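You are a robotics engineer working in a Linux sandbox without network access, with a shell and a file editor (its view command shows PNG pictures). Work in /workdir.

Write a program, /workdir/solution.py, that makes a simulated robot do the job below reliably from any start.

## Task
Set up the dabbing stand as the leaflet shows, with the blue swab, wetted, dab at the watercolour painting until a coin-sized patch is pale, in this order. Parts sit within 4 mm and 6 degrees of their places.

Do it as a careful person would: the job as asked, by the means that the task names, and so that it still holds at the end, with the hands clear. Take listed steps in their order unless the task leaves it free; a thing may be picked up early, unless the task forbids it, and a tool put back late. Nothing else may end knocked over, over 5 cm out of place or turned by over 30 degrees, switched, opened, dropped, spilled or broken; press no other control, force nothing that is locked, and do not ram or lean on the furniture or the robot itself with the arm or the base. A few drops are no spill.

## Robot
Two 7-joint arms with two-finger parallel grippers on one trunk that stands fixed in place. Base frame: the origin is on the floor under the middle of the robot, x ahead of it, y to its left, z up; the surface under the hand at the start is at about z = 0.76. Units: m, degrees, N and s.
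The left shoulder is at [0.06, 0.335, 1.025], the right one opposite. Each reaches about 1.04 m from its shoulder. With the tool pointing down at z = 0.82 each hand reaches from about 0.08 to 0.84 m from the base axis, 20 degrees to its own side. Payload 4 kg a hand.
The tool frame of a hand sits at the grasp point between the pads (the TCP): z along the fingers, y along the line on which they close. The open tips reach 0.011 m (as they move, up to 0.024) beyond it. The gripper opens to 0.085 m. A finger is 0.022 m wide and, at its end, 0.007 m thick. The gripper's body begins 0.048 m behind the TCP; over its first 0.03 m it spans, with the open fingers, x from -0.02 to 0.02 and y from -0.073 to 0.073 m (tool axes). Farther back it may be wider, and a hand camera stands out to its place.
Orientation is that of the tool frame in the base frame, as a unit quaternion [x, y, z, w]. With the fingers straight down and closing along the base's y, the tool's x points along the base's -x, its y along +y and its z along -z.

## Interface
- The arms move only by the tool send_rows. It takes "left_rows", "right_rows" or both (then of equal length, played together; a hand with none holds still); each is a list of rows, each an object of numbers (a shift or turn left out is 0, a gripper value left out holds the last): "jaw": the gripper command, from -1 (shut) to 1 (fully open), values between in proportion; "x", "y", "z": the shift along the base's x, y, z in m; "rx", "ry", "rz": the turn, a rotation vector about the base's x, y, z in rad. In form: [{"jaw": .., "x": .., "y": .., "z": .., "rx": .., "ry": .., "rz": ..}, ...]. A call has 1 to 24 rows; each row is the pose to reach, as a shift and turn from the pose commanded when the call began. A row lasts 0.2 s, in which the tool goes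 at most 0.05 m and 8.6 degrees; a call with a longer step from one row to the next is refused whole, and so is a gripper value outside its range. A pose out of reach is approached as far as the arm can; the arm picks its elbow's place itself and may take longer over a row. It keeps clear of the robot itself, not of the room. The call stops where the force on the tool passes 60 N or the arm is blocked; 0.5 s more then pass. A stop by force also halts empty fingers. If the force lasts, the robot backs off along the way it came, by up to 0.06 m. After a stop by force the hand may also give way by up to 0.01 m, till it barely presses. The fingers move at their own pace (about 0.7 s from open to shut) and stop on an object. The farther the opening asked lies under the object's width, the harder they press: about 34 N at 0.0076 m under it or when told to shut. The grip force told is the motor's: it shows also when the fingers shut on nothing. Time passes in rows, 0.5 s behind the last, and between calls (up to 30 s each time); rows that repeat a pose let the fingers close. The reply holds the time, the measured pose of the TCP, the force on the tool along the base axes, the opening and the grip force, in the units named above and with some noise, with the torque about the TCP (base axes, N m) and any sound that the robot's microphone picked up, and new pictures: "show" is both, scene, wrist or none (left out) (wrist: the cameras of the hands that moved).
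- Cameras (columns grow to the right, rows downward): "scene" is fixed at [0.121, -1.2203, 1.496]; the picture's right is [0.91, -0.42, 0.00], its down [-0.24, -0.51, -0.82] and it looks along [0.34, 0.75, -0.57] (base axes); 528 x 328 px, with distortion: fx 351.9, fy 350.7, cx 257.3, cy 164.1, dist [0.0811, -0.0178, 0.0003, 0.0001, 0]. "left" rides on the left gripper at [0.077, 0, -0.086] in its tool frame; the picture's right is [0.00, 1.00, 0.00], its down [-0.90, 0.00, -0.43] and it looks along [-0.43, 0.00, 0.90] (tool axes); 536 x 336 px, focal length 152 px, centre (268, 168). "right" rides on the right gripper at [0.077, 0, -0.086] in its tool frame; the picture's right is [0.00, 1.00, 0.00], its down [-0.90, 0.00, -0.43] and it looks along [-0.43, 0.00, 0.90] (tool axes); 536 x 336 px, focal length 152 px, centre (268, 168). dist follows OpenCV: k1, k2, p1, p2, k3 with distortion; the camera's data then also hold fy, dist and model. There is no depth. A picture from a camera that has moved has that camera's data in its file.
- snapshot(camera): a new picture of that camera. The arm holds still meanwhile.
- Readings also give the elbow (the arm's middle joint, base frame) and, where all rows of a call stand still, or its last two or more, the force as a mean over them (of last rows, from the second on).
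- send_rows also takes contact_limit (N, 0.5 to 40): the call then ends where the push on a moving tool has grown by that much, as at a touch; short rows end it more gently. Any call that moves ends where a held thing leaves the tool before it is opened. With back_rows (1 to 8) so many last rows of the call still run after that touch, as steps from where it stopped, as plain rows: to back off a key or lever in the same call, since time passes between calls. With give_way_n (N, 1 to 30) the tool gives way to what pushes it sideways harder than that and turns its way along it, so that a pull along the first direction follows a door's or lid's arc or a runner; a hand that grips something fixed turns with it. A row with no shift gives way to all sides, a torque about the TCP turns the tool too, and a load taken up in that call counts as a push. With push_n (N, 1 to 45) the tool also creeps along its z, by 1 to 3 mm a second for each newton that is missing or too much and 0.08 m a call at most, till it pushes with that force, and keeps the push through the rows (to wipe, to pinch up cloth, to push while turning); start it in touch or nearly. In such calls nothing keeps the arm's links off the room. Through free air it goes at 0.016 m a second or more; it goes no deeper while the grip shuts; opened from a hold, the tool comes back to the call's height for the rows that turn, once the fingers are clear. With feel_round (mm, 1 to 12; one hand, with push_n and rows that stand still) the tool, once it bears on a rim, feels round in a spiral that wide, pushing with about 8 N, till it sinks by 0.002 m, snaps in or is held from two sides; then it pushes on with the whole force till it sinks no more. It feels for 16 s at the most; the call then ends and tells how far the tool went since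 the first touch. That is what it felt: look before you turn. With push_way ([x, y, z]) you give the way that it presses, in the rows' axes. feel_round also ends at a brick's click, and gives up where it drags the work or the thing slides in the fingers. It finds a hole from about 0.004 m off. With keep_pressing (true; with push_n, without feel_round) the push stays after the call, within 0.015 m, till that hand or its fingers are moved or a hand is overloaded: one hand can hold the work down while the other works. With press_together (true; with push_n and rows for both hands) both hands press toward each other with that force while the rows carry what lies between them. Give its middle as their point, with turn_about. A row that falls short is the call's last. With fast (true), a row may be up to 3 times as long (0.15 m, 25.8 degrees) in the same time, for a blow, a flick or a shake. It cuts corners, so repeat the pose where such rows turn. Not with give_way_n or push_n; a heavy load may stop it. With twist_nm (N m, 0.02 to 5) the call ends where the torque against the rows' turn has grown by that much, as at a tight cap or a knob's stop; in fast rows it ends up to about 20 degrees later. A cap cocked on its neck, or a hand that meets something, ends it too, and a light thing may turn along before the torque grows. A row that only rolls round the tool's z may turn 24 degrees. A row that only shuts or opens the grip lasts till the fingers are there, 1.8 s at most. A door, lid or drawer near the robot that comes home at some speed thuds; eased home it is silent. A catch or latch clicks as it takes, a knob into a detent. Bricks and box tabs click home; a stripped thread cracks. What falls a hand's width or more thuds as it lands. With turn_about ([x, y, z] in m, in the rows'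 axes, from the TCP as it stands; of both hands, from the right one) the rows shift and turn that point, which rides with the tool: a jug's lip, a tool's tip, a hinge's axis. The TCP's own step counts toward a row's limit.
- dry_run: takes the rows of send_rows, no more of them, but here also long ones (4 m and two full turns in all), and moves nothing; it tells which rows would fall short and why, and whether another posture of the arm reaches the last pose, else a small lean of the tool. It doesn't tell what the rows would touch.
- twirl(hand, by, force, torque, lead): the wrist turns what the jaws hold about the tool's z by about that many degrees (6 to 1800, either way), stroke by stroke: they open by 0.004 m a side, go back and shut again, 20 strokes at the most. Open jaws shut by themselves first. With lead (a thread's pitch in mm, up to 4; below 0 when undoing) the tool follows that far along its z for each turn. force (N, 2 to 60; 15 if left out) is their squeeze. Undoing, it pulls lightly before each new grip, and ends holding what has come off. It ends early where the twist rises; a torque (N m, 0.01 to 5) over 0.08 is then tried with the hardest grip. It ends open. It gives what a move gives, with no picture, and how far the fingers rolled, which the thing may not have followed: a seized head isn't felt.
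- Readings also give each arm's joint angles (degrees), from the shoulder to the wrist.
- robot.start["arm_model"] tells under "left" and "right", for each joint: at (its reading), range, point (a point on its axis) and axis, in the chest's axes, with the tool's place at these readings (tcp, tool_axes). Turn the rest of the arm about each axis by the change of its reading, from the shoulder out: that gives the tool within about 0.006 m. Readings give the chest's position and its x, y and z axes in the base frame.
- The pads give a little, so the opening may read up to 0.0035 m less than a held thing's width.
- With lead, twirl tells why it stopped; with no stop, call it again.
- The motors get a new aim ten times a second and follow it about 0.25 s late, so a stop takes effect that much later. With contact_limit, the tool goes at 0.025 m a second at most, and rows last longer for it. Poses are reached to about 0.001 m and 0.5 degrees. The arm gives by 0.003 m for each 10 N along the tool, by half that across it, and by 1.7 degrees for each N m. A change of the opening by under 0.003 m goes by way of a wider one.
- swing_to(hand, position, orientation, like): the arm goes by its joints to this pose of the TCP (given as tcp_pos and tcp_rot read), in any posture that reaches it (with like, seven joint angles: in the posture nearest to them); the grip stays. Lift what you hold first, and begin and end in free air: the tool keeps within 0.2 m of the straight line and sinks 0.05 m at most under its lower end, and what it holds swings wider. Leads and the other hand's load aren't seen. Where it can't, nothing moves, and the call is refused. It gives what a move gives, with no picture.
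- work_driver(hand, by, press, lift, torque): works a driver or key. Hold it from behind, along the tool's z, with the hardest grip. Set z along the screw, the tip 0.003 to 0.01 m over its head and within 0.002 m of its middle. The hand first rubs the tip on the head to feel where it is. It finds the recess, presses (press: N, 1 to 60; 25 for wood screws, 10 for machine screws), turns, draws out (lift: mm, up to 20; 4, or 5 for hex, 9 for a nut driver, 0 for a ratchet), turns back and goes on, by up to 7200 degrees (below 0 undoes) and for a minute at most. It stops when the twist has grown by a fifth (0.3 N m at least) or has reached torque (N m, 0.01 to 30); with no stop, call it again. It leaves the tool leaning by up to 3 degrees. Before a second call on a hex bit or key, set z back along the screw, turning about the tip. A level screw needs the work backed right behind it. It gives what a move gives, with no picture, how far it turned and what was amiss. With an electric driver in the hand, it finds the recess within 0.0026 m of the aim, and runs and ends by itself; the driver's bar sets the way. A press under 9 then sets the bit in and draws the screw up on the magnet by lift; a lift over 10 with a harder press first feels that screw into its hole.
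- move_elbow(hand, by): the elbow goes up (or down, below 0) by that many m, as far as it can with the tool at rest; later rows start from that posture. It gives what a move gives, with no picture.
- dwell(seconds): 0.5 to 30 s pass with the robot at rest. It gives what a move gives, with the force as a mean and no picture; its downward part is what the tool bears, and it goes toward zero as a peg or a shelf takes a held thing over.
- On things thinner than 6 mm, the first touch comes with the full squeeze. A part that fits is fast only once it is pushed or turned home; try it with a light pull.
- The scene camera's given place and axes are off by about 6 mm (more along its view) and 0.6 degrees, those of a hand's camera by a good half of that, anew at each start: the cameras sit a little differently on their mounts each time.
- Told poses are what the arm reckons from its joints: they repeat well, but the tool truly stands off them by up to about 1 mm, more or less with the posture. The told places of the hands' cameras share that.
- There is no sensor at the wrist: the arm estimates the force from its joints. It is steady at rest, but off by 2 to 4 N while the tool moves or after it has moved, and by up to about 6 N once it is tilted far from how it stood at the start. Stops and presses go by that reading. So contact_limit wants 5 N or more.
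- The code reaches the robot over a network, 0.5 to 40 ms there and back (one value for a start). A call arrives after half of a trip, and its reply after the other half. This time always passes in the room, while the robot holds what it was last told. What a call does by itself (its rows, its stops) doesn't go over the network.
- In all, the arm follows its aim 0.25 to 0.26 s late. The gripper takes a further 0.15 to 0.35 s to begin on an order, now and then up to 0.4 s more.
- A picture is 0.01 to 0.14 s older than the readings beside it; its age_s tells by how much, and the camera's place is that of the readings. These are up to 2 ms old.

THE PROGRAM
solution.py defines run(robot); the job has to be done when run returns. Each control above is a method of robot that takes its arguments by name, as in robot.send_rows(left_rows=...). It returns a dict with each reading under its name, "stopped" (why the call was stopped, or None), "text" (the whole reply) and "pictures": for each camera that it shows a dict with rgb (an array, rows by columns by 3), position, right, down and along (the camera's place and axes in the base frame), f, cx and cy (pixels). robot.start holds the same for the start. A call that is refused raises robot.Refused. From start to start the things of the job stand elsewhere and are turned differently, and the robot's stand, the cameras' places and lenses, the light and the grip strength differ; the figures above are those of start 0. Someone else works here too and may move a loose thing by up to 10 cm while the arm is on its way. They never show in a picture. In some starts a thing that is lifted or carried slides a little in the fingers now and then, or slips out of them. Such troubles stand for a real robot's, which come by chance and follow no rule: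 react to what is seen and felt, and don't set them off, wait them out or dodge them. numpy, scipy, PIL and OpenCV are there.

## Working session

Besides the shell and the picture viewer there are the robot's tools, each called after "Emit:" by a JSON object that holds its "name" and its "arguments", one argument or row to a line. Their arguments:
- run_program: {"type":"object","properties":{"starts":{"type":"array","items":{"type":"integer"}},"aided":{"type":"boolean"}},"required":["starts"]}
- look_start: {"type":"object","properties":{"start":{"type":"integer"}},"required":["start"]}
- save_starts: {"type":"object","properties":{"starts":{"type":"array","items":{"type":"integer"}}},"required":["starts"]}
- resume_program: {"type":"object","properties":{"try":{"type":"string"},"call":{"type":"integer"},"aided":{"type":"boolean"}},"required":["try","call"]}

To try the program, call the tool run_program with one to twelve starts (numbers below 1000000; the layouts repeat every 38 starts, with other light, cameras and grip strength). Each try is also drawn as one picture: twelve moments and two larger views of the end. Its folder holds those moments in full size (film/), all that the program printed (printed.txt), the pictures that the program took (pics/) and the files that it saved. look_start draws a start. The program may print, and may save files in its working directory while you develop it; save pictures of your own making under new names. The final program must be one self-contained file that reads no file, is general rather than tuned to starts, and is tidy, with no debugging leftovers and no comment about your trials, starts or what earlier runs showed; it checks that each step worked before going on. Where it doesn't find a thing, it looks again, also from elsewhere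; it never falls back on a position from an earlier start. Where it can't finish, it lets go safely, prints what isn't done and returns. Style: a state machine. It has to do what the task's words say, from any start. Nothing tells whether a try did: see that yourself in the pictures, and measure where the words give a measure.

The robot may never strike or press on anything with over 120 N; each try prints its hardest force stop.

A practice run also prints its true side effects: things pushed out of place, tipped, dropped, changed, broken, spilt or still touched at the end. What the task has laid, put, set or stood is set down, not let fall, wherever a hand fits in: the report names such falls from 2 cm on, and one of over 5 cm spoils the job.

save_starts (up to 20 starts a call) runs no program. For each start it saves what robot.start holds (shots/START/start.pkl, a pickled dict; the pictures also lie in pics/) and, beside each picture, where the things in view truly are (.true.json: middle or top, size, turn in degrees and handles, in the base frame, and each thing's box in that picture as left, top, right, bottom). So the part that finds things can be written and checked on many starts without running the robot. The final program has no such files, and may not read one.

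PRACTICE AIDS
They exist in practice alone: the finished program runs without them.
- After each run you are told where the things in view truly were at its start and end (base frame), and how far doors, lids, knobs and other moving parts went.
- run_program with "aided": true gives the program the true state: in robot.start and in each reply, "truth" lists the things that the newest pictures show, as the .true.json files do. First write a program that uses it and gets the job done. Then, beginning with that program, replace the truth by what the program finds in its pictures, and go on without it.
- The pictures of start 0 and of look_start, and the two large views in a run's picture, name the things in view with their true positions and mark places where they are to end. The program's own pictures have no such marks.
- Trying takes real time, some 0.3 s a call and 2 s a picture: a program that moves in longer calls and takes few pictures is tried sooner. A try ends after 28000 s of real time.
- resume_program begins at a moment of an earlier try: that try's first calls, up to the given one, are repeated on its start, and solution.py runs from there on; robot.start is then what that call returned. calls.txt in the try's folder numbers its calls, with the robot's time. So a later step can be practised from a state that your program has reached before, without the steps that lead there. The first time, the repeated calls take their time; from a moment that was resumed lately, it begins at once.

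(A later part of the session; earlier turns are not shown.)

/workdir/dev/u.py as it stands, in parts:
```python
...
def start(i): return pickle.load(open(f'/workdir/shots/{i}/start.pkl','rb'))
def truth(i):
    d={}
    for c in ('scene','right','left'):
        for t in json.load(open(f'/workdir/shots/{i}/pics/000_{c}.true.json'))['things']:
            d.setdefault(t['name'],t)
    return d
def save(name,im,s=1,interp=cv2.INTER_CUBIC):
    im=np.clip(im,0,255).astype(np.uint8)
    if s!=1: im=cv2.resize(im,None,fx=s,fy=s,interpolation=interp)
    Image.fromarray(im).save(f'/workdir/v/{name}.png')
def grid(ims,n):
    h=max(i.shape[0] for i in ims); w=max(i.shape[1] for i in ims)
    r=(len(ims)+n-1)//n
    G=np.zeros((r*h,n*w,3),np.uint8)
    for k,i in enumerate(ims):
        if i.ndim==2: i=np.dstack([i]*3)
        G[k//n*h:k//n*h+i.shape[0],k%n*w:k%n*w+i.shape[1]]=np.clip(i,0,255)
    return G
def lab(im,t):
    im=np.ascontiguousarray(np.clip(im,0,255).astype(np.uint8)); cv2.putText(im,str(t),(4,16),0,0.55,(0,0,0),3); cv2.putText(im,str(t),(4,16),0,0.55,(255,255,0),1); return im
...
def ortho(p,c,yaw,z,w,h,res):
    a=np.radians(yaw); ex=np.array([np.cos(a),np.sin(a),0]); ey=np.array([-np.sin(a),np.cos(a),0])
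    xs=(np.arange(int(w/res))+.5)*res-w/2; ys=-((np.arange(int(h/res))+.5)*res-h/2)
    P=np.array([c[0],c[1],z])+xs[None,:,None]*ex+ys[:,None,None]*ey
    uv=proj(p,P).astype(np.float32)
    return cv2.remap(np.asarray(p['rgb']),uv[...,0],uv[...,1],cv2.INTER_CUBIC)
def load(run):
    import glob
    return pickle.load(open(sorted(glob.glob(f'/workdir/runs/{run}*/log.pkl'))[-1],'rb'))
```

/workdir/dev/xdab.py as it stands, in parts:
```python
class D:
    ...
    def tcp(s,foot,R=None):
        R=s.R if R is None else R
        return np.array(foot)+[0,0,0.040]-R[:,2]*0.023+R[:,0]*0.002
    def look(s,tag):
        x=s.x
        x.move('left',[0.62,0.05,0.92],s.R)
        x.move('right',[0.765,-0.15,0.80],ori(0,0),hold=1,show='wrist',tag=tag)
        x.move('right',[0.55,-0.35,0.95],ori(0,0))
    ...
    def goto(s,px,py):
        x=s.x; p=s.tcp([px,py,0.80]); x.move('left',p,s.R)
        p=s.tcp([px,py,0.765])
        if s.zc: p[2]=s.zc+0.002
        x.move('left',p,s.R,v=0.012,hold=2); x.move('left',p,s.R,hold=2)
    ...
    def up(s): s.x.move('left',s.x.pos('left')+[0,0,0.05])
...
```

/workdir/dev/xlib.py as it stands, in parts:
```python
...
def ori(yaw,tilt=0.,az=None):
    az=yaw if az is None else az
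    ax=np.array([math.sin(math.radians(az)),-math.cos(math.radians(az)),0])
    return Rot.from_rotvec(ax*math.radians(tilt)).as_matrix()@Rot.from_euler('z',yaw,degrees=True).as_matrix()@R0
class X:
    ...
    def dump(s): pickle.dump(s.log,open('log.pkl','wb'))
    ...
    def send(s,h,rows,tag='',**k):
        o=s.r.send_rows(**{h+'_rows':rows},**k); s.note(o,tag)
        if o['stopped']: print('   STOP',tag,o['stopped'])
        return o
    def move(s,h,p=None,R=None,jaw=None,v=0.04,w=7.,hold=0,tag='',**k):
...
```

View /workdir/v/a.png

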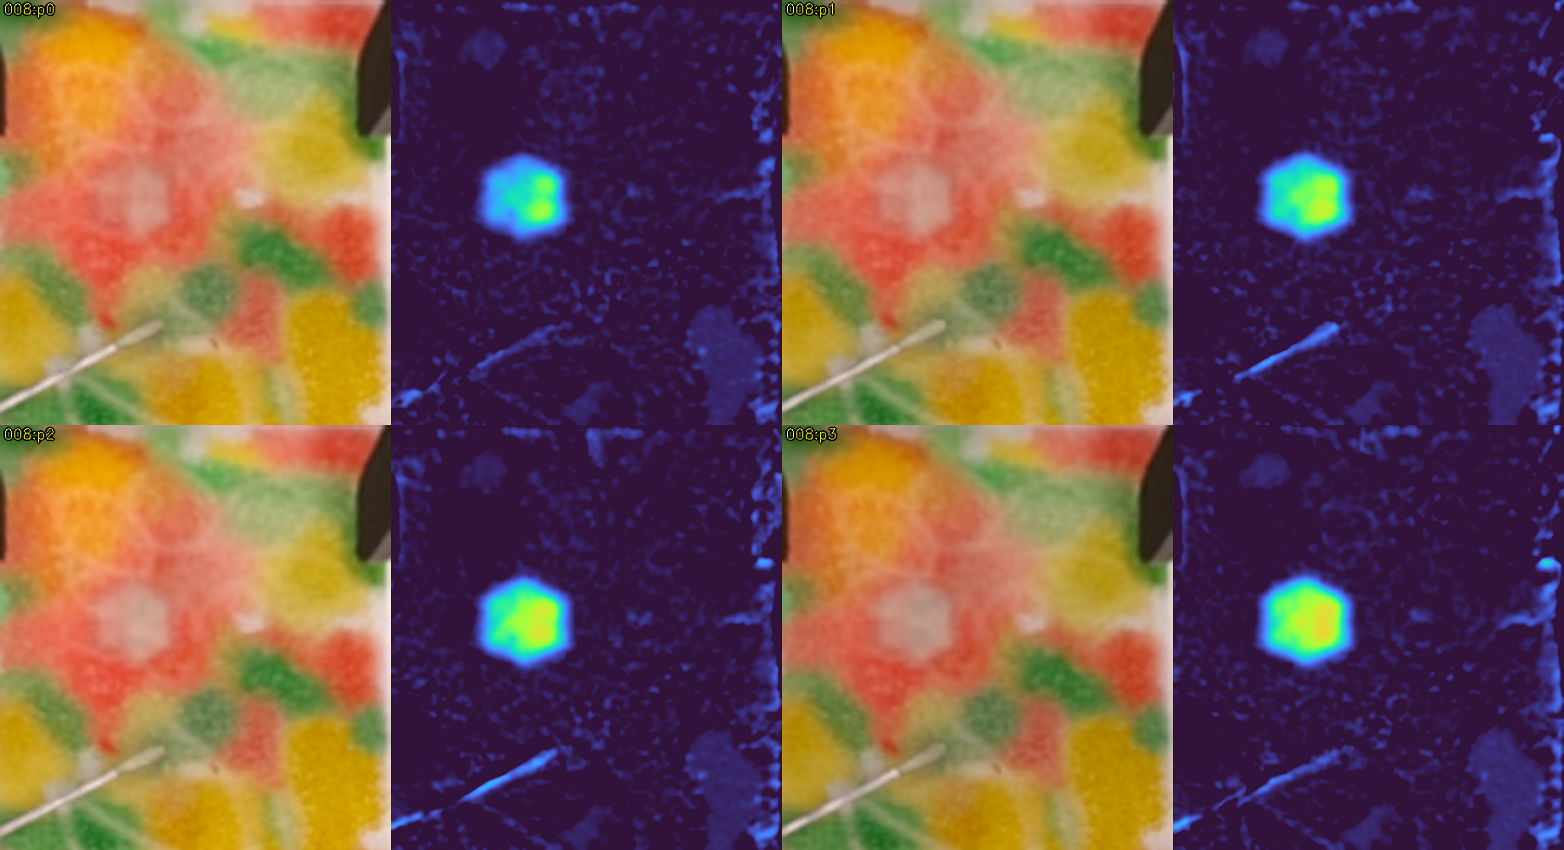

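```bash
cd /workdir/dev; for r in ../runs/*; do echo $r $(stat -c %y $r/solution.py | cut -c12-19) $(stat -c %y $r/film.png | cut -c12-19) $(stat -c %y $r/log.pkl | cut -c12-19) $(stat -c %y $r | cut -c12-19); done; ls -l --time-style=full-iso ../solution.py | cut -c30-; cat > cmp2.py <<'EOF'
from u import *
import sys
def o_(L,t): return [o for tt,o in L if tt==t][-1]['pictures']['right']
def ort(p): return ortho(p,(0.745,-0.152),-90,0.761,0.115,0.125,0.00025).astype(np.float32)
def reg(ref,im):
    W=np.eye(2,3,dtype=np.float32)
    g=lambda i: cv2.GaussianBlur(np.log(i[...,0]+5)-np.log(i[...,1]+5),(0,0),2)
    _,W=cv2.findTransformECC(g(ref),g(im),W,cv2.MOTION_AFFINE)
    return cv2.warpAffine(im,W,im.shape[1::-1],flags=cv2.INTER_LINEAR+cv2.WARP_INVERSE_MAP,borderMode=cv2.BORDER_REPLICATE)
if __name__=='__main__':
    ref=ort(o_(load('006'),'l0'))
    def px(i,u,v,r=5): return i[v-r:v+r,u-r:u+r].mean((0,1)).round()
    pts=[(182,245),(160,228),(130,228),(230,228),(296,232)]
    print('ref',[px(ref,*p) for p in pts])
    for t in ('p0','p1','p2','p3'):
        im=reg(ref,ort(o_(load('008'),t))); im*=np.median(ref/im,(0,1)); print(t,[px(im,*p) for p in pts])
    pts=[(122,302),(124,258),(124,215),(124,180),(122,135)]
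    im=reg(ref,ort(o_(load('007'),'l1'))); im*=np.median(ref/im,(0,1)); print('ref',[px(ref,*p) for p in pts]); print('007',[px(im,*p) for p in pts])
    ims=[lab(cv2.resize(o['pictures']['left']['rgb'][130:210,238:298],None,fx=4,fy=4,interpolation=cv2.INTER_CUBIC),t) for r in ('006','007','008') for t,o in load(r) if t in('tip','lift')]
    save('b',grid(ims,7))
EOF
python3 cmp2.py
```

```text
../runs/003_start0 09:29:28 00:00:00 09:30:37 09:30:48
../runs/004_start0 09:32:43 00:00:00 09:34:59 09:35:23
../runs/005_start0 09:36:24 00:00:00 09:47:35 09:48:16
../runs/006_start0 10:32:43 00:00:00 10:35:54 10:36:15
../runs/007_start0 10:44:10 00:00:00 10:48:11 10:48:34
../runs/008_start0 11:33:48 00:00:00 12:02:18 12:02:47
 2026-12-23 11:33:04.186968848 +0000 ../solution.py
ref [array([248.,  98.,  74.], dtype=float32), array([255., 131., 108.], dtype=float32), array([254., 120.,  97.], dtype=float32), array([254., 134., 108.], dtype=float32), array([243., 205., 187.], dtype=float32)]
p0 [array([238., 168.,  nan], dtype=float32), array([240., 165.,  nan], dtype=float32), array([244., 149.,  nan], dtype=float32), array([255., 131.,  nan], dtype=float32), array([244., 206.,  nan], dtype=float32)]
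p1 [array([239., 179.,  nan], dtype=float32), array([242., 182.,  nan], dtype=float32), array([244., 160.,  nan], dtype=float32), array([254., 133.,  nan], dtype=float32), array([243., 207.,  nan], dtype=float32)]
p2 [array([239., 184.,  nan], dtype=float32), array([232., 184.,  nan], dtype=float32), array([244., 166.,  nan], dtype=float32), array([254., 132.,  nan], dtype=float32), array([243., 206.,  nan], dtype=float32)]
p3 [array([237., 187.,  nan], dtype=float32), array([233., 190.,  nan], dtype=float32), array([243., 173.,  nan], dtype=float32), array([254., 132.,  nan], dtype=float32), array([244., 208.,  nan], dtype=float32)]
ref [array([251., 103.,  79.], dtype=float32), array([254., 105.,  80.], dtype=float32), array([254., 127., 102.], dtype=float32), array([255., 150., 110.], dtype=float32), array([254., 172.,  60.], dtype=float32)]
007 [array([239., 123.,  nan], dtype=float32), array([240., 116.,  nan], dtype=float32), array([247., 152.,  nan], dtype=float32), array([249., 176.,  nan], dtype=float32), array([255., 211.,  nan], dtype=float32)]/workdir/dev/cmp2.py:16: RuntimeWarning: divide by zero encountered in divide
  im=reg(ref,ort(o_(load('008'),t))); im*=np.median(ref/im,(0,1)); print(t,[px(im,*p) for p in pts])
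/workdir/dev/cmp2.py:16: RuntimeWarning: invalid value encountered in divide
  im=reg(ref,ort(o_(load('008'),t))); im*=np.median(ref/im,(0,1)); print(t,[px(im,*p) for p in pts])
/workdir/dev/cmp2.py:18: RuntimeWarning: divide by zero encountered in divide
  im=reg(ref,ort(o_(load('007'),'l1'))); im*=np.median(ref/im,(0,1)); print('ref',[px(ref,*p) for p in pts]); print('007',[px(im,*p) for p in pts])
/workdir/dev/cmp2.py:18: RuntimeWarning: invalid value encountered in divide
  im=reg(ref,ort(o_(load('007'),'l1'))); im*=np.median(ref/im,(0,1)); print('ref',[px(ref,*p) for p in pts]); print('007',[px(im,*p) for p in pts])
```

View /workdir/v/b.png

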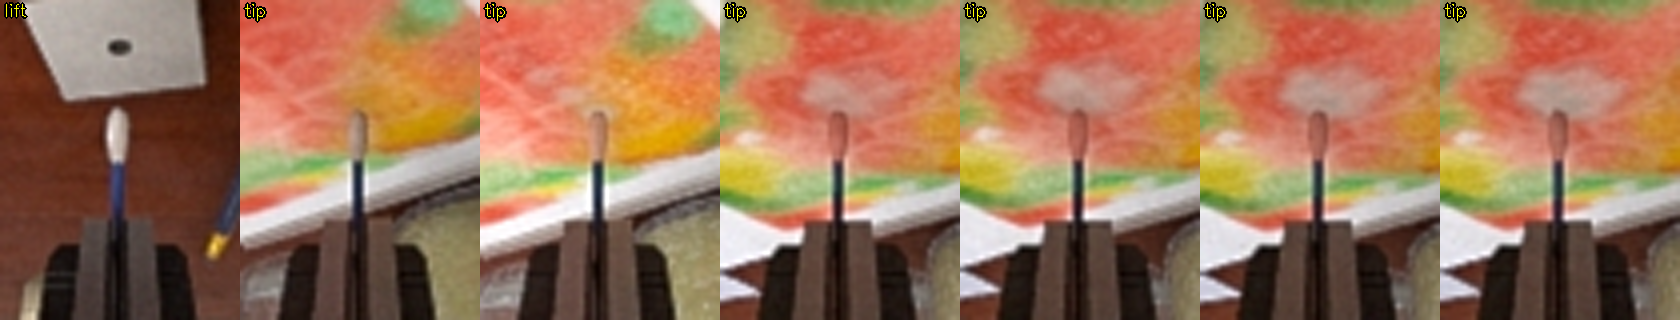

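```bash
cd /workdir/dev; cat > e7.py <<'EOF'
def run(robot):
    x=X(robot); d=D(x)
    try:
        d.zc=0.8184
        B=np.array([0.464,0.027,0.766]); Y=np.array([0.322,-0.268,0.760])
        def view(tag):
            x.move('left',d.tcp(B+[0,0,0.075]),d.R,show='wrist',tag=tag)
        def dip(c,rows,tag,R=None):
            R=d.R if R is None else R
            x.move('left',d.tcp(c+[0,0,0.075],R),R)
            x.move('left',d.tcp(c+[0,0,0.020],R),R,v=0.02)
            if rows: x.send('left',rows)
            x.move('left',d.tcp(c+[0,0,0.075],R),R,v=0.02); view(tag)
        def load(cx,cy,tag):
            d.goto(cx,cy); x.send('left',[{'z':0.001}]*2); d.cur=np.zeros(2)
            d.grid([(0.010*i,0.010*j) for i in (0,1) for j in (0,1) for k in range(3)],0.0008); d.up(); view(tag)
        stir=[{'x':0.008*math.sin(i*math.pi/3),'y':0.008*math.cos(i*math.pi/3)} for i in range(18)]+[{'x':0.}]
        x.move('right',[0.45,-0.5,1.0],ori(-30,0))
        view('dry'); dip(B,[{'x':0.}]*2,'wet')
        load(0.735,-0.145,'loaded')
        dip(B,None,'dip0'); dip(B,[{'x':0.}]*19,'dip4s'); dip(B,stir,'stir4s')
        load(0.755,-0.145,'loaded')
        dip(Y,None,'Ydip0',ori(-60,35)); dip(Y,stir,'Ystir',ori(-60,35))
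        x.move('right',[0.55,-0.35,0.95],ori(0,0)); d.look('l1')
    finally: x.dump()
EOF
cat xlib.py xdab.py e7.py > ../solution.py
```

```text
(no output)
```

Emit:
{"name": "resume_program", "arguments": {
  "try": "006_start0",
  "call": 11
}}

```text
start 0: the program ran to its end; ended at 127 s after 52 calls; force stops 0; side effects: none; picture: runs/009_start0/film.png
truly, at the start (base frame, m): stone dabbing stand middle [0.473, -0.099, 0.772], turned 4.0 degrees; pink blotting block middle [0.309, -0.175, 0.774], turned 93.0 degrees; yellow rinse cup middle [0.322, -0.268, 0.782], turned 142.0 degrees; blue water cup middle [0.464, 0.027, 0.788], turned 136.0 degrees; black swab pot middle [0.491, -0.27, 0.78], turned -53.0 degrees; blue swab middle [0.78, 0.289, 0.803], turned -79.0 degrees; watercolour painting middle [0.729, -0.222, 0.761], its own corners [[0.627, -0.073, 0.76], [0.627, -0.37, 0.76], [0.83, -0.37, 0.76], [0.83, -0.073, 0.76]], 100% lying open; bottom strip of masking tape middle [0.627, -0.156, 0.76], its own corners [[0.615, -0.065, 0.76], [0.615, -0.246, 0.76], [0.639, -0.245, 0.761], [0.638, -0.065, 0.76]], 100% lying open; yellow cup board middle [0.439, -0.378, 0.765], turned -94.0 degrees; blue cup board middle [0.439, 0.041, 0.765], turned -87.0 degrees; folded paper towel middle [0.643, -0.338, 0.763], its own corners [[0.567, -0.391, 0.761], [0.638, -0.433, 0.761], [0.636, -0.432, 0.761], [0.566, -0.39, 0.761]], 35% lying open; used cotton swab middle [0.699, -0.111, 0.765], turned -62.0 degrees; pencil sketch of a flower middle [0.706, -0.366, 0.76], its own corners [[0.578, -0.236, 0.76], [0.545, -0.448, 0.76], [0.83, -0.497, 0.76], [0.869, -0.279, 0.76]], 100% lying open; left strip of masking tape middle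 [0.744, -0.076, 0.761], its own corners [[0.616, -0.064, 0.76], [0.616, -0.089, 0.76], [0.867, -0.086, 0.76], [0.876, -0.063, 0.76]], 100% lying open; watercolour paint box middle [0.753, 0.009, 0.767], turned -89.0 degrees; paint box lid middle [0.75, 0.161, 0.763], turned to 180.0 degrees (shut 0.0, open 180.0)
truly, at the end (base frame, m): stone dabbing stand middle [0.473, -0.099, 0.772], turned 4.0 degrees; pink blotting block middle [0.309, -0.175, 0.774], turned 93.0 degrees; yellow rinse cup middle [0.322, -0.268, 0.782], turned 142.0 degrees; blue water cup middle [0.464, 0.027, 0.788], turned 136.0 degrees; black swab pot middle [0.491, -0.27, 0.78], turned -53.0 degrees; blue swab middle [0.631, 0.041, 0.898], turned -100.0 degrees; watercolour painting middle [0.729, -0.222, 0.761], its own corners [[0.627, -0.073, 0.76], [0.627, -0.37, 0.76], [0.83, -0.37, 0.76], [0.83, -0.073, 0.76]], 100% lying open; watercolour paint box middle [0.753, 0.009, 0.767], turned -89.0 degrees; folded paper towel middle [0.643, -0.338, 0.763], its own corners [[0.567, -0.391, 0.761], [0.638, -0.433, 0.761], [0.636, -0.432, 0.761], [0.566, -0.39, 0.761]], 35% lying open; round brush no. 6 middle [0.761, 0.07, 0.77], turned -1.0 degrees; yellow cup board middle [0.439, -0.378, 0.765], turned -94.0 degrees; paint box lid middle [0.75, 0.161, 0.763], turned to 180.0 degrees (shut 0.0, open 180.0); used cotton swab middle [0.698, -0.111, 0.765], turned -63.0 degrees; left strip of masking tape middle [0.744, -0.076, 0.761], its own corners [[0.616, -0.064, 0.76], [0.616, -0.089, 0.76], [0.867, -0.086, 0.76], [0.876, -0.063, 0.76]], 100% lying open; blue cup board middle [0.439, 0.041, 0.765], turned -87.0 degrees; pencil sketch of a flower middle [0.706, -0.366, 0.76], its own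 corners [[0.578, -0.236, 0.76], [0.545, -0.448, 0.76], [0.83, -0.497, 0.76], [0.869, -0.279, 0.76]], 100% lying open
truly, parts that move: paint box lid turns from 0 (shut) to 180 (open) degrees: 180 at the start, 180 to 180 on the way, 180 at the end
```

```bash
cd /workdir/dev; python3 cmp.py 009:l1; python3 -c "
from u import *
ims=[]
for t,o in load('009')[1:]:
    if 'left' not in o['pictures']: continue
    im=o['pictures']['left']['rgb']
    c=im[153:160,266:270].reshape(-1,3).mean(0); print(t,o['clock'],c.round(),(c/c[0]).round(3))
    ims.append(lab(cv2.resize(im[110:200,248:288],None,fx=4,fy=4,interpolation=cv2.INTER_CUBIC),t))
save('b',grid(ims,9))
"
```

```text
wet 28.3 [76. 59. 52.] [1.    0.772 0.683]
loaded 53.6 [82. 58. 51.] [1.    0.699 0.616]
dip0 57.3 [78. 58. 51.] [1.    0.737 0.655]
dip4s 65.3 [77. 57. 50.] [1.    0.745 0.654]
stir4s 73.3 [85. 63. 56.] [1.    0.738 0.658]
loaded 98.9 [78. 52. 45.] [1.    0.67  0.576]
Ydip0 106.1 [86. 61. 54.] [1.    0.704 0.626]
Ystir 117.4 [71. 52. 47.] [1.    0.734 0.658]
```

View /workdir/v/b.png

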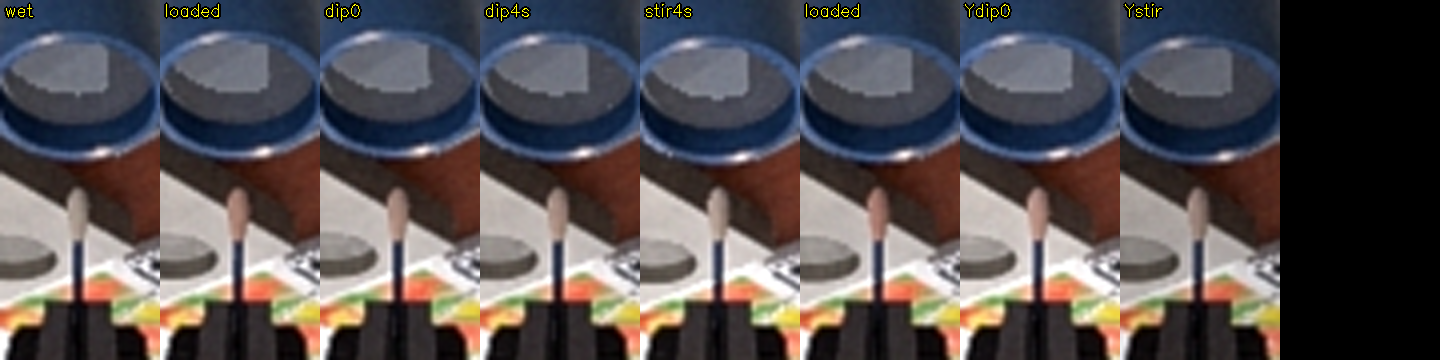

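View /workdir/v/a.png

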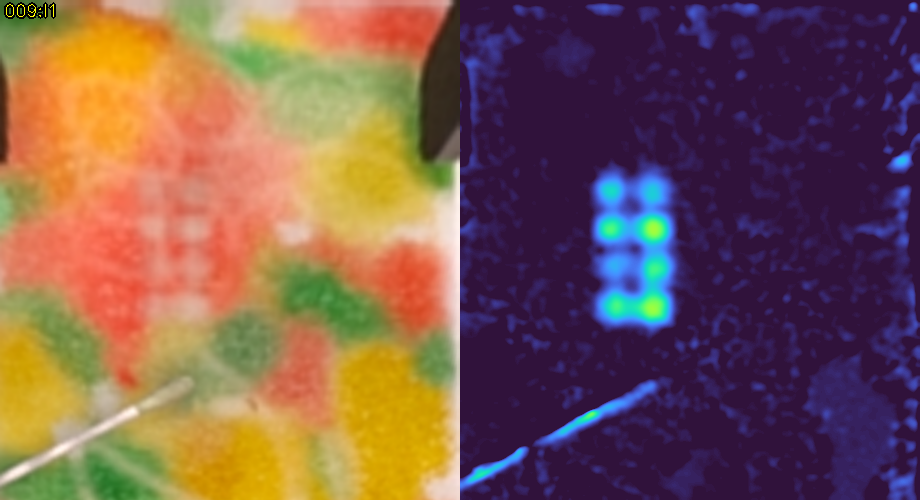

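```bash
cd /workdir/dev; python3 -c "
from u import *
from cmp2 import *
for t,o in load('009')[1:]:
    if 'left' not in o['pictures']: continue
    im=o['pictures']['left']['rgb'].astype(float)
    c=im[159:168,266:269].reshape(-1,3).mean(0); w=im[168:176,256:262].reshape(-1,3).mean(0); r=c/w; print(t,o['clock'],c.round(),w.round(),(r/r[0]).round(3))
ref=ort(o_(load('006'),'l0'))
def px(i,u,v,r=4): return i[v-r:v+r,u-r:u+r].mean((0,1)).round().astype(int).tolist()
def rep(run,t,pts):
    im=reg(ref,ort(o_(load(run),t))); im*=np.median((ref+1)/(im+1),(0,1))
    print(run,t,[(px(ref,*p),px(im,*p)) for p in pts])
rep('009','l1',[(192,306),(156,306),(194,268),(155,266),(193,229),(150,229),(192,190),(150,190),(296,232)])
rep('007','l1',[(122,302),(124,258),(124,215),(124,180),(122,135)])
for t in ('p0','p1','p2','p3'): rep('008',t,[(182,245),(160,228),(130,228)])
"; python3 - <<'EOF'
import pickle,glob
for r in ('007','008','009'):
    print(open(glob.glob(f'/workdir/runs/{r}*/calls.txt')[0]).read().split('\n')[-2])
EOF
```

```text
wet 28.3 [159. 144. 135.] [152. 145. 141.] [1.    0.95  0.914]
loaded 53.6 [162. 124. 112.] [147. 141. 136.] [1.    0.804 0.748]
dip0 57.3 [161. 131. 120.] [144. 137. 133.] [1.    0.857 0.806]
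dip4s 65.3 [160. 134. 124.] [149. 142. 138.] [1.    0.88  0.836]
stir4s 73.3 [167. 147. 138.] [174. 166. 162.] [1.    0.927 0.886]
loaded 98.9 [158. 115. 105.] [153. 147. 143.] [1.    0.759 0.71 ]
Ydip0 106.1 [174. 137. 127.] [158. 151. 147.] [1.    0.824 0.787]
Ystir 117.4 [142. 121. 113.] [136. 130. 127.] [1.    0.891 0.855]
009 l1 [([243, 143, 104], [236, 187, 169]), ([248, 112, 80], [240, 161, 144]), ([250, 107, 81], [241, 160, 143]), ([254, 122, 99], [243, 148, 130]), ([248, 107, 83], [238, 177, 162]), ([252, 109, 85], [246, 168, 152]), ([241, 127, 101], [224, 149, 131]), ([251, 120, 94], [243, 158, 139]), ([243, 205, 188], [242, 205, 193])]
007 l1 [([250, 103, 78], [240, 123, 105]), ([254, 104, 80], [240, 116, 96]), ([254, 127, 101], [246, 152, 132]), ([255, 150, 110], [249, 177, 152]), ([254, 171, 60], [255, 211, 184])]
008 p0 [([248, 97, 73], [237, 168, 153]), ([255, 132, 109], [240, 165, 149]), ([254, 121, 97], [243, 148, 131])]
008 p1 [([248, 97, 73], [239, 180, 166]), ([255, 132, 109], [242, 183, 169]), ([254, 121, 97], [244, 160, 144])]
008 p2 [([248, 97, 73], [239, 184, 171]), ([255, 132, 109], [232, 184, 171]), ([254, 121, 97], [244, 166, 151])]
008 p3 [([248, 97, 73], [237, 187, 176]), ([255, 132, 109], [233, 190, 178]), ([254, 121, 97], [243, 173, 158])]
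43 71.4 s send_rows
99 307.8 s send_rows
63 126.9 s send_rows
```

Emit:
{"name": "save_starts", "arguments": {
  "starts": [38,76,114,152]
}}

```text
shots/38: start.pkl, pics/000_scene.true.json, pics/000_right.true.json, pics/000_left.true.json
shots/76: start.pkl, pics/000_scene.true.json, pics/000_right.true.json, pics/000_left.true.json
shots/114: start.pkl, pics/000_scene.true.json, pics/000_right.true.json, pics/000_left.true.json
shots/152: start.pkl, pics/000_scene.true.json, pics/000_right.true.json, pics/000_left.true.json
```

```bash
cd /workdir/dev; python3 -c "
from u import *
for i in (0,38,76,114,152):
    s=start(i); T=truth(i); print(i,s['pictures']['scene']['position'],s['left_tcp_pos'],[T.get(n,{}).get('centre') for n in ('blue swab','blue water cup','stone dabbing stand','black swab pot')])
"
```

```text
0 [ 0.121  -1.2203  1.496 ] [0.4397, 0.1335, 1.065] [[0.78, 0.289, 0.803], [0.464, 0.027, 0.788], [0.473, -0.099, 0.772], [0.491, -0.27, 0.78]]
38 [ 0.0662 -1.4655  1.7572] [0.5039, 0.2028, 1.046] [[0.78, 0.289, 0.803], [0.464, 0.027, 0.788], [0.473, -0.1, 0.772], [0.491, -0.27, 0.78]]
76 [-0.3768 -1.2221  1.7609] [0.4438, 0.1196, 1.0494] [None, [0.464, 0.027, 0.788], [0.473, -0.1, 0.772], [0.491, -0.27, 0.78]]
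114 [-0.0973 -1.0123  1.6316] [0.5085, 0.1912, 1.0298] [[0.78, 0.289, 0.803], [0.464, 0.027, 0.788], [0.473, -0.1, 0.772], [0.491, -0.27, 0.78]]
152 [ 0.1335 -0.9602  1.7994] [0.4376, 0.1411, 1.0661] [None, [0.464, 0.027, 0.788], [0.473, -0.1, 0.772], [0.491, -0.27, 0.78]]
```

```bash
cd /workdir/dev; cat > xlib2.py <<'EOF'
class X2(X):
    def __init__(s,robot):
        X.__init__(s,robot)
        s.cp={h:X.pos(s,h) for h in('left','right')}; s.cr={h:X.rot(s,h) for h in('left','right')}
    def pos(s,h): return s.cp[h].copy()
    def rot(s,h): return s.cr[h].copy()
    def mz(s,h='left'): return s.last[h+'_tcp_pos'][2]
    def send(s,h,rows,tag='',**k):
        o=X.send(s,h,rows,tag,**k); r=rows[-1]
        if o['stopped']: s.cp[h]=X.pos(s,h); s.cr[h]=X.rot(s,h)
        else:
            s.cp[h]=s.cp[h]+[r.get(a,0.) for a in 'xyz']; s.cr[h]=Rot.from_rotvec([r.get('r'+a,0.) for a in 'xyz']).as_matrix()@s.cr[h]
        return o
EOF
cat > e8.py <<'EOF'
def run(robot):
    x=X2(robot); d=D(x)
    key={0.5039:'A',0.4438:'B',0.5085:'C',0.4376:'D'}[robot.start['left_tcp_pos'][0]]
    try:
        x.move('right',[0.55,-0.35,0.95],ori(0,0))
        R=ori(0,35); z=R[:,2]
        g=d.tcp([0.780,0.289,0.766],R)
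        x.move('left',[0.6,0.3,0.95],R)
        x.move('left',g-z*0.05,R,jaw=-0.3)
        x.move('left',g,R,v=0.01,hold=1)
        o=x.send('left',[{'jaw':-1}]*2); w=o['left_grip_width']
        x.move('left',g+[0,0,0.04],R,v=0.01,show='wrist',tag='lift')
        x.move('left',g+[-0.05,-0.05,0.09],R)
        d.look('l0')
        B=np.array([0.464,0.027,0.766])
        stir=[{'x':0.010*math.sin(i*math.pi/2),'y':0.010*math.cos(i*math.pi/2),'z':-0.055} for i in range(12)]
        def rinse(n=12):
            x.move('left',d.tcp(B+[0,0,0.075]),d.R)
            x.send('left',[{'z':-0.025},{'z':-0.05},{'z':-0.055}]+stir[:n]+[{'z':-0.055},{'z':-0.03},{'z':-0.055},{'z':-0.055},{'z':-0.03},{'z':0.}])
        def over(px,py,h=0.003):
            p=d.tcp([px,py,0.80]); x.move('left',p,d.R); p[2]=zc+h; x.move('left',p,d.R,v=0.012)
        def dabs(n,depth,hold=2):
            one=[{'z':-0.0023}]+[{'z':-0.003-depth}]*hold+[{'z':-0.002},{'z':0.}]
            rows=one*n; m=(24//len(one))*len(one)
            while rows: x.send('left',rows[:m]); rows=rows[m:]
        rinse(0); zc=0.8184; over(0.790,-0.195)
        x.move('left',x.pos('left')-[0,0,0.0045],v=0.001,hold=1); zc1=x.mz(); print(key,'w',w,'stall',zc1,'cmd',x.pos('left')[2].round(5)); zc=zc1
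        d.up()
        if key=='A':
            spots=[(0.735,-0.145),(0.747,-0.145),(0.759,-0.145),(0.735,-0.133),(0.747,-0.133),(0.759,-0.133)]
            for p,(dep,hold) in zip(spots,[(0.0003,2),(0.0008,2),(0.0015,2),(0.0008,6),(0.0012,1),(0.0025,2)]):
                rinse(); over(*p); dabs(2,dep,hold); d.up()
        else:
            over(0.747,-0.14); dabs(*{'B':(12,0.0015),'C':(6,0.0025),'D':(30,0.0008)}[key]); d.up()
        d.look('l1')
    finally: x.dump()
EOF
cat xlib.py xlib2.py xdab.py e8.py > ../solution.py
```

```text
(no output)
```

Emit:
{"name": "run_program", "arguments": {
  "starts": [38,76,114,152]
}}

```text
start 38: the program ran to its end; ended at 126 s after 55 calls; force stops 0; side effects: none; picture: runs/011_start38/film.png
truly, at the start (base frame, m): stone dabbing stand middle [0.473, -0.1, 0.772], turned 4.0 degrees; pink blotting block middle [0.309, -0.175, 0.774], turned 93.0 degrees; yellow rinse cup middle [0.322, -0.268, 0.782], turned 142.0 degrees; blue water cup middle [0.464, 0.027, 0.788], turned 136.0 degrees; black swab pot middle [0.491, -0.27, 0.78], turned -53.0 degrees; blue swab middle [0.78, 0.289, 0.803], turned -79.0 degrees; watercolour painting middle [0.729, -0.222, 0.761], its own corners [[0.627, -0.074, 0.76], [0.627, -0.37, 0.76], [0.83, -0.37, 0.76], [0.83, -0.074, 0.76]], 100% lying open; yellow cup board middle [0.439, -0.378, 0.765], turned -94.0 degrees; folded paper towel middle [0.643, -0.338, 0.763], its own corners [[0.567, -0.391, 0.761], [0.638, -0.434, 0.761], [0.636, -0.432, 0.761], [0.566, -0.39, 0.761]], 35% lying open; blue cup board middle [0.439, 0.041, 0.765], turned -87.0 degrees; bottom strip of masking tape middle [0.627, -0.156, 0.76], its own corners [[0.615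, -0.066, 0.76], [0.615, -0.246, 0.76], [0.639, -0.245, 0.761], [0.638, -0.066, 0.76]], 100% lying open; pencil sketch of a flower middle [0.705, -0.366, 0.76], its own corners [[0.578, -0.236, 0.76], [0.545, -0.448, 0.76], [0.83, -0.497, 0.76], [0.869, -0.279, 0.76]], 100% lying open; paint box lid middle [0.75, 0.161, 0.763], turned to 180.0 degrees (shut 0.0, open 180.0); stone swab holder middle [0.78, 0.289, 0.772], turned -79.0 degrees; round brush no. 6 middle [0.761, 0.07, 0.77], turned -1.0 degrees; painting rag middle [0.647, 0.458, 0.761], its own corners [[0.528, 0.576, 0.761], [0.536, 0.339, 0.761], [0.757, 0.344, 0.761], [0.75, 0.581, 0.761]], 100% lying open
truly, at the end (base frame, m): stone dabbing stand middle [0.473, -0.1, 0.772], turned 4.0 degrees; pink blotting block middle [0.309, -0.175, 0.774], turned 93.0 degrees; yellow rinse cup middle [0.322, -0.268, 0.782], turned 142.0 degrees; blue water cup middle [0.464, 0.027, 0.788], turned 136.0 degrees; black swab pot middle [0.491, -0.27, 0.78], turned -53.0 degrees; blue swab middle [0.632, 0.041, 0.899], turned -98.0 degrees; watercolour painting middle [0.729, -0.222, 0.761], its own corners [[0.627, -0.074, 0.76], [0.627, -0.37, 0.76], [0.83, -0.37, 0.76], [0.83, -0.074, 0.76]], 100% lying open; watercolour paint box middle [0.753, 0.009, 0.767], turned -89.0 degrees; folded paper towel middle [0.643, -0.338, 0.763], its own corners [[0.567, -0.391, 0.761], [0.638, -0.434, 0.761], [0.636, -0.432, 0.761], [0.566, -0.39, 0.761]], 35% lying open; round brush no. 6 middle [0.761, 0.07, 0.77], turned -1.0 degrees; yellow cup board middle [0.439, -0.378, 0.765], turned -94.0 degrees; paint box lid middle [0.75, 0.161, 0.763], turned to 180.0 degrees (shut 0.0, open 180.0); used cotton swab middle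 [0.698, -0.111, 0.765], turned -63.0 degrees; left strip of masking tape middle [0.744, -0.076, 0.761], its own corners [[0.616, -0.064, 0.76], [0.616, -0.089, 0.76], [0.867, -0.086, 0.76], [0.876, -0.063, 0.76]], 100% lying open; blue cup board middle [0.439, 0.041, 0.765], turned -87.0 degrees; pencil sketch of a flower middle [0.705, -0.366, 0.76], its own corners [[0.578, -0.236, 0.76], [0.545, -0.448, 0.76], [0.83, -0.497, 0.76], [0.869, -0.279, 0.76]], 100% lying open
truly, parts that move: paint box lid turns from 0 (shut) to 180 (open) degrees: 180 at the start, 180 to 180 on the way, 180 at the end; mister's pump head slides from 0 (shut) to 5 (open) mm: -0 at the start, -0 to -0 on the way, -0 at the end
A w 0.0029 stall 0.8182 cmd 0.8169

start 76: the program ran to its end; ended at 54 s after 25 calls; force stops 0; side effects: harm booked: scuffed mm2 (painting, law paint: 0.0 to 36.0); picture: runs/011_start76/film.png
truly, at the start (base frame, m): stone dabbing stand middle [0.473, -0.1, 0.772], turned 4.0 degrees; pink blotting block middle [0.309, -0.175, 0.774], turned 93.0 degrees; yellow rinse cup middle [0.322, -0.268, 0.782], turned 142.0 degrees; blue water cup middle [0.464, 0.027, 0.788], turned 136.0 degrees; black swab pot middle [0.491, -0.27, 0.78], turned -53.0 degrees; watercolour painting middle [0.729, -0.222, 0.761], its own corners [[0.627, -0.074, 0.76], [0.627, -0.37, 0.76], [0.83, -0.37, 0.76], [0.83, -0.074, 0.76]], 100% lying open; blue cup board middle [0.439, 0.041, 0.765], turned -87.0 degrees; yellow cup board middle [0.439, -0.378, 0.765], turned -94.0 degrees; bottom strip of masking tape middle [0.627, -0.156, 0.76], its own corners [[0.615, -0.066, 0.76], [0.615, -0.246, 0.76], [0.639, -0.245, 0.761], [0.638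, -0.066, 0.76]], 100% lying open; paint box lid middle [0.75, 0.161, 0.763], turned to 180.0 degrees (shut 0.0, open 180.0); round brush no. 6 middle [0.761, 0.07, 0.77], turned -1.0 degrees; watercolour paint box middle [0.753, 0.009, 0.767], turned -89.0 degrees; folded paper towel middle [0.643, -0.338, 0.763], its own corners [[0.567, -0.391, 0.761], [0.638, -0.434, 0.761], [0.636, -0.432, 0.761], [0.566, -0.39, 0.761]], 35% lying open
truly, at the end (base frame, m): stone dabbing stand middle [0.473, -0.1, 0.772], turned 4.0 degrees; pink blotting block middle [0.309, -0.175, 0.774], turned 93.0 degrees; yellow rinse cup middle [0.322, -0.268, 0.782], turned 142.0 degrees; blue water cup middle [0.464, 0.027, 0.788], turned 136.0 degrees; black swab pot middle [0.491, -0.27, 0.78], turned -53.0 degrees; blue swab middle [0.631, 0.042, 0.899], turned -111.0 degrees; watercolour painting middle [0.729, -0.222, 0.761], its own corners [[0.627, -0.074, 0.76], [0.627, -0.37, 0.76], [0.83, -0.37, 0.76], [0.83, -0.074, 0.76]], 100% lying open; watercolour paint box middle [0.753, 0.009, 0.767], turned -89.0 degrees; folded paper towel middle [0.643, -0.338, 0.763], its own corners [[0.567, -0.391, 0.761], [0.638, -0.434, 0.761], [0.636, -0.432, 0.761], [0.566, -0.39, 0.761]], 35% lying open; round brush no. 6 middle [0.761, 0.07, 0.77], turned -1.0 degrees; yellow cup board middle [0.439, -0.378, 0.765], turned -94.0 degrees; paint box lid middle [0.75, 0.161, 0.763], turned to 180.0 degrees (shut 0.0, open 180.0); used cotton swab middle [0.699, -0.111, 0.766], turned -62.0 degrees; left strip of masking tape middle [0.744, -0.076, 0.761], its own corners [[0.616, -0.064, 0.76], [0.616, -0.089, 0.76], [0.867, -0.086, 0.76], [0.876, -0.063, 0.76]], 100% lying open; blue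 cup board middle [0.439, 0.041, 0.765], turned -87.0 degrees; pencil sketch of a flower middle [0.705, -0.366, 0.76], its own corners [[0.578, -0.236, 0.76], [0.545, -0.448, 0.76], [0.83, -0.497, 0.76], [0.869, -0.279, 0.76]], 100% lying open
truly, parts that move: paint box lid turns from 0 (shut) to 180 (open) degrees: 180 at the start, 180 to 180 on the way, 180 at the end
B w 0.0027 stall 0.8178 cmd 0.8169

start 114: the program ran to its end; ended at 49 s after 24 calls; force stops 0; side effects: none; picture: runs/011_start114/film.png
truly, at the start (base frame, m): stone dabbing stand middle [0.473, -0.1, 0.772], turned 4.0 degrees; pink blotting block middle [0.309, -0.175, 0.774], turned 93.0 degrees; yellow rinse cup middle [0.322, -0.268, 0.782], turned 142.0 degrees; blue water cup middle [0.464, 0.027, 0.788], turned 136.0 degrees; black swab pot middle [0.491, -0.27, 0.78], turned -53.0 degrees; blue swab middle [0.78, 0.289, 0.803], turned -79.0 degrees; watercolour painting middle [0.729, -0.222, 0.761], its own corners [[0.627, -0.074, 0.76], [0.627, -0.37, 0.76], [0.83, -0.37, 0.76], [0.83, -0.074, 0.76]], 100% lying open; yellow cup board middle [0.439, -0.378, 0.765], turned -94.0 degrees; bottom strip of masking tape middle [0.627, -0.156, 0.76], its own corners [[0.615, -0.066, 0.76], [0.615, -0.246, 0.76], [0.639, -0.245, 0.761], [0.638, -0.066, 0.76]], 100% lying open; blue cup board middle [0.439, 0.041, 0.765], turned -87.0 degrees; folded paper towel middle [0.643, -0.338, 0.763], its own corners [[0.567, -0.391, 0.761], [0.638, -0.434, 0.761], [0.636, -0.432, 0.761], [0.566, -0.39, 0.761]], 35% lying open; paint box lid middle [0.75, 0.161, 0.763], turned to 180.0 degrees (shut 0.0, open 180.0); pencil sketch of a flower middle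 [0.705, -0.366, 0.76], its own corners [[0.578, -0.236, 0.76], [0.545, -0.448, 0.76], [0.83, -0.497, 0.76], [0.869, -0.279, 0.76]], 100% lying open; used cotton swab middle [0.699, -0.111, 0.765], turned -62.0 degrees; round brush no. 6 middle [0.761, 0.07, 0.77], turned -1.0 degrees; stone swab holder middle [0.78, 0.289, 0.772], turned -79.0 degrees
truly, at the end (base frame, m): stone dabbing stand middle [0.473, -0.1, 0.772], turned 4.0 degrees; pink blotting block middle [0.309, -0.175, 0.774], turned 93.0 degrees; yellow rinse cup middle [0.322, -0.268, 0.782], turned 142.0 degrees; blue water cup middle [0.464, 0.027, 0.788], turned 136.0 degrees; black swab pot middle [0.491, -0.27, 0.78], turned -53.0 degrees; blue swab middle [0.631, 0.041, 0.899], turned -111.0 degrees; watercolour painting middle [0.729, -0.222, 0.761], its own corners [[0.627, -0.074, 0.76], [0.627, -0.37, 0.76], [0.83, -0.37, 0.76], [0.83, -0.074, 0.76]], 100% lying open; watercolour paint box middle [0.753, 0.009, 0.767], turned -89.0 degrees; folded paper towel middle [0.643, -0.338, 0.763], its own corners [[0.567, -0.391, 0.761], [0.638, -0.434, 0.761], [0.636, -0.432, 0.761], [0.566, -0.39, 0.761]], 35% lying open; round brush no. 6 middle [0.761, 0.07, 0.77], turned -1.0 degrees; yellow cup board middle [0.439, -0.378, 0.765], turned -94.0 degrees; paint box lid middle [0.75, 0.161, 0.763], turned to 180.0 degrees (shut 0.0, open 180.0); used cotton swab middle [0.699, -0.111, 0.766], turned -63.0 degrees; left strip of masking tape middle [0.744, -0.076, 0.761], its own corners [[0.616, -0.064, 0.76], [0.616, -0.089, 0.76], [0.867, -0.086, 0.76], [0.876, -0.063, 0.76]], 100% lying open; blue cup board middle [0.439, 0.041, 0.765], turned -87.0 degrees; pencil sketch of a flower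 middle [0.705, -0.366, 0.76], its own corners [[0.578, -0.236, 0.76], [0.545, -0.448, 0.76], [0.83, -0.497, 0.76], [0.869, -0.279, 0.76]], 100% lying open
truly, parts that move: paint box lid turns from 0 (shut) to 180 (open) degrees: 180 at the start, 180 to 180 on the way, 180 at the end; mister's pump head slides from 0 (shut) to 5 (open) mm: -0 at the start, -0 to -0 on the way, -0 at the end
C w 0.0027 stall 0.8181 cmd 0.8169

start 152: the program ran to its end; ended at 75 s after 30 calls; force stops 0; side effects: harm booked: scuffed mm2 (painting, law paint: 0.0 to 36.0); picture: runs/011_start152/film.png
truly, at the start (base frame, m): stone dabbing stand middle [0.473, -0.1, 0.772], turned 4.0 degrees; pink blotting block middle [0.309, -0.175, 0.774], turned 93.0 degrees; yellow rinse cup middle [0.322, -0.268, 0.782], turned 142.0 degrees; blue water cup middle [0.464, 0.027, 0.788], turned 136.0 degrees; black swab pot middle [0.491, -0.27, 0.78], turned -53.0 degrees; watercolour painting middle [0.729, -0.222, 0.761], its own corners [[0.627, -0.074, 0.76], [0.627, -0.37, 0.76], [0.83, -0.37, 0.76], [0.83, -0.074, 0.76]], 100% lying open; blue cup board middle [0.439, 0.041, 0.765], turned -87.0 degrees; yellow cup board middle [0.439, -0.378, 0.765], turned -94.0 degrees; folded paper towel middle [0.643, -0.338, 0.763], its own corners [[0.567, -0.391, 0.761], [0.638, -0.434, 0.761], [0.636, -0.432, 0.761], [0.566, -0.39, 0.761]], 35% lying open; paint box lid middle [0.75, 0.161, 0.763], turned to 180.0 degrees (shut 0.0, open 180.0); round brush no. 6 middle [0.761, 0.07, 0.77], turned -1.0 degrees
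truly, at the end (base frame, m): stone dabbing stand middle [0.473, -0.1, 0.772], turned 4.0 degrees; pink blotting block middle [0.309, -0.175, 0.774], turned 93.0 degrees; yellow rinse cup middle [0.322, -0.268, 0.782], turned 142.0 degrees; blue water cup middle [0.464, 0.027, 0.788], turned 136.0 degrees; black swab pot middle [0.491, -0.27, 0.78], turned -53.0 degrees; blue swab middle [0.632, 0.04, 0.899], turned -106.0 degrees; watercolour painting middle [0.729, -0.222, 0.761], its own corners [[0.627, -0.074, 0.76], [0.627, -0.37, 0.76], [0.83, -0.37, 0.76], [0.83, -0.074, 0.76]], 100% lying open; folded paper towel middle [0.643, -0.338, 0.763], its own corners [[0.567, -0.391, 0.761], [0.638, -0.434, 0.761], [0.636, -0.432, 0.761], [0.566, -0.39, 0.761]], 35% lying open; watercolour paint box middle [0.753, 0.009, 0.767], turned -89.0 degrees; round brush no. 6 middle [0.761, 0.07, 0.77], turned -1.0 degrees; yellow cup board middle [0.439, -0.378, 0.765], turned -94.0 degrees; paint box lid middle [0.75, 0.161, 0.763], turned to 180.0 degrees (shut 0.0, open 180.0); used cotton swab middle [0.699, -0.111, 0.765], turned -63.0 degrees; left strip of masking tape middle [0.744, -0.076, 0.761], its own corners [[0.616, -0.064, 0.76], [0.616, -0.089, 0.76], [0.867, -0.086, 0.76], [0.876, -0.063, 0.76]], 100% lying open; blue cup board middle [0.439, 0.041, 0.765], turned -87.0 degrees; pencil sketch of a flower middle [0.705, -0.366, 0.76], its own corners [[0.578, -0.236, 0.76], [0.545, -0.448, 0.76], [0.83, -0.497, 0.76], [0.869, -0.279, 0.76]], 100% lying open
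truly, parts that move: paint box lid turns from 0 (shut) to 180 (open) degrees: 180 at the start, 180 to 180 on the way, 180 at the end
D w 0.0029 stall 0.8179 cmd 0.8169
```

```bash
cd /workdir/dev; for r in ../runs/01*; do echo $r $(stat -c %y $r/solution.py | cut -c12-19) $(stat -c %y $r/log.pkl | cut -c12-19); done
```

```text
../runs/011_start114 12:15:06 12:17:46
../runs/011_start152 12:15:05 12:21:20
../runs/011_start38 12:15:04 12:21:53
../runs/011_start76 12:15:06 12:18:20
```

```bash
cd /workdir/dev; cat > cmp3.py <<'EOF'
from u import *
from cmp2 import o_,ort,reg
import sys
ims=[]
def lin(i): return (np.maximum(i,1)/255)**2.2
for r in sys.argv[1:]:
    L=load(r); ref=ort(o_(L,'l0')); im=reg(ref,ort(o_(L,'l1'))); im*=np.median((ref+1)/(im+1),(0,1))
    ch=lambda i: cv2.GaussianBlur((i.max(2)-i.min(2))/i.max(2),(0,0),2)
    f=1-ch(im)/ch(ref); f-=np.median(f)
    pk=(f==cv2.dilate(f,np.ones((31,31))))&(f>0.12)
    print(r,[(int(u),int(v),round(float(f[v,u]),2),ref[v,u].astype(int).tolist(),im[v,u].astype(int).tolist()) for v,u in zip(*np.nonzero(pk)) if 100<u<260 and 150<v<320])
    ims.append(np.vstack([lab(im[140:340,80:280],r),cv2.applyColorMap(np.clip(f*255,0,255).astype(np.uint8),cv2.COLORMAP_TURBO)[140:340,80:280,::-1]]))
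save('a',grid(ims,4),1.5)
EOF
python3 cmp3.py 011_start38 011_start76 011_start114 011_start152
```

```text
011_start38 [(218, 197, 0.43, [202, 94, 76], [192, 133, 124]), (165, 198, 0.22, [214, 110, 94], [202, 127, 114]), (163, 247, 0.38, [211, 94, 75], [204, 132, 123]), (216, 252, 0.25, [204, 93, 75], [200, 121, 107]), (166, 300, 0.47, [206, 96, 75], [197, 140, 132]), (218, 300, 0.31, [194, 128, 92], [189, 142, 122])]
011_start76 [(196, 244, 0.67, [194, 83, 67], [176, 142, 140])]
011_start114 [(183, 223, 0.69, [188, 87, 73], [181, 152, 148])]
011_start152 [(175, 253, 0.81, [180, 79, 63], [162, 148, 144])]
```

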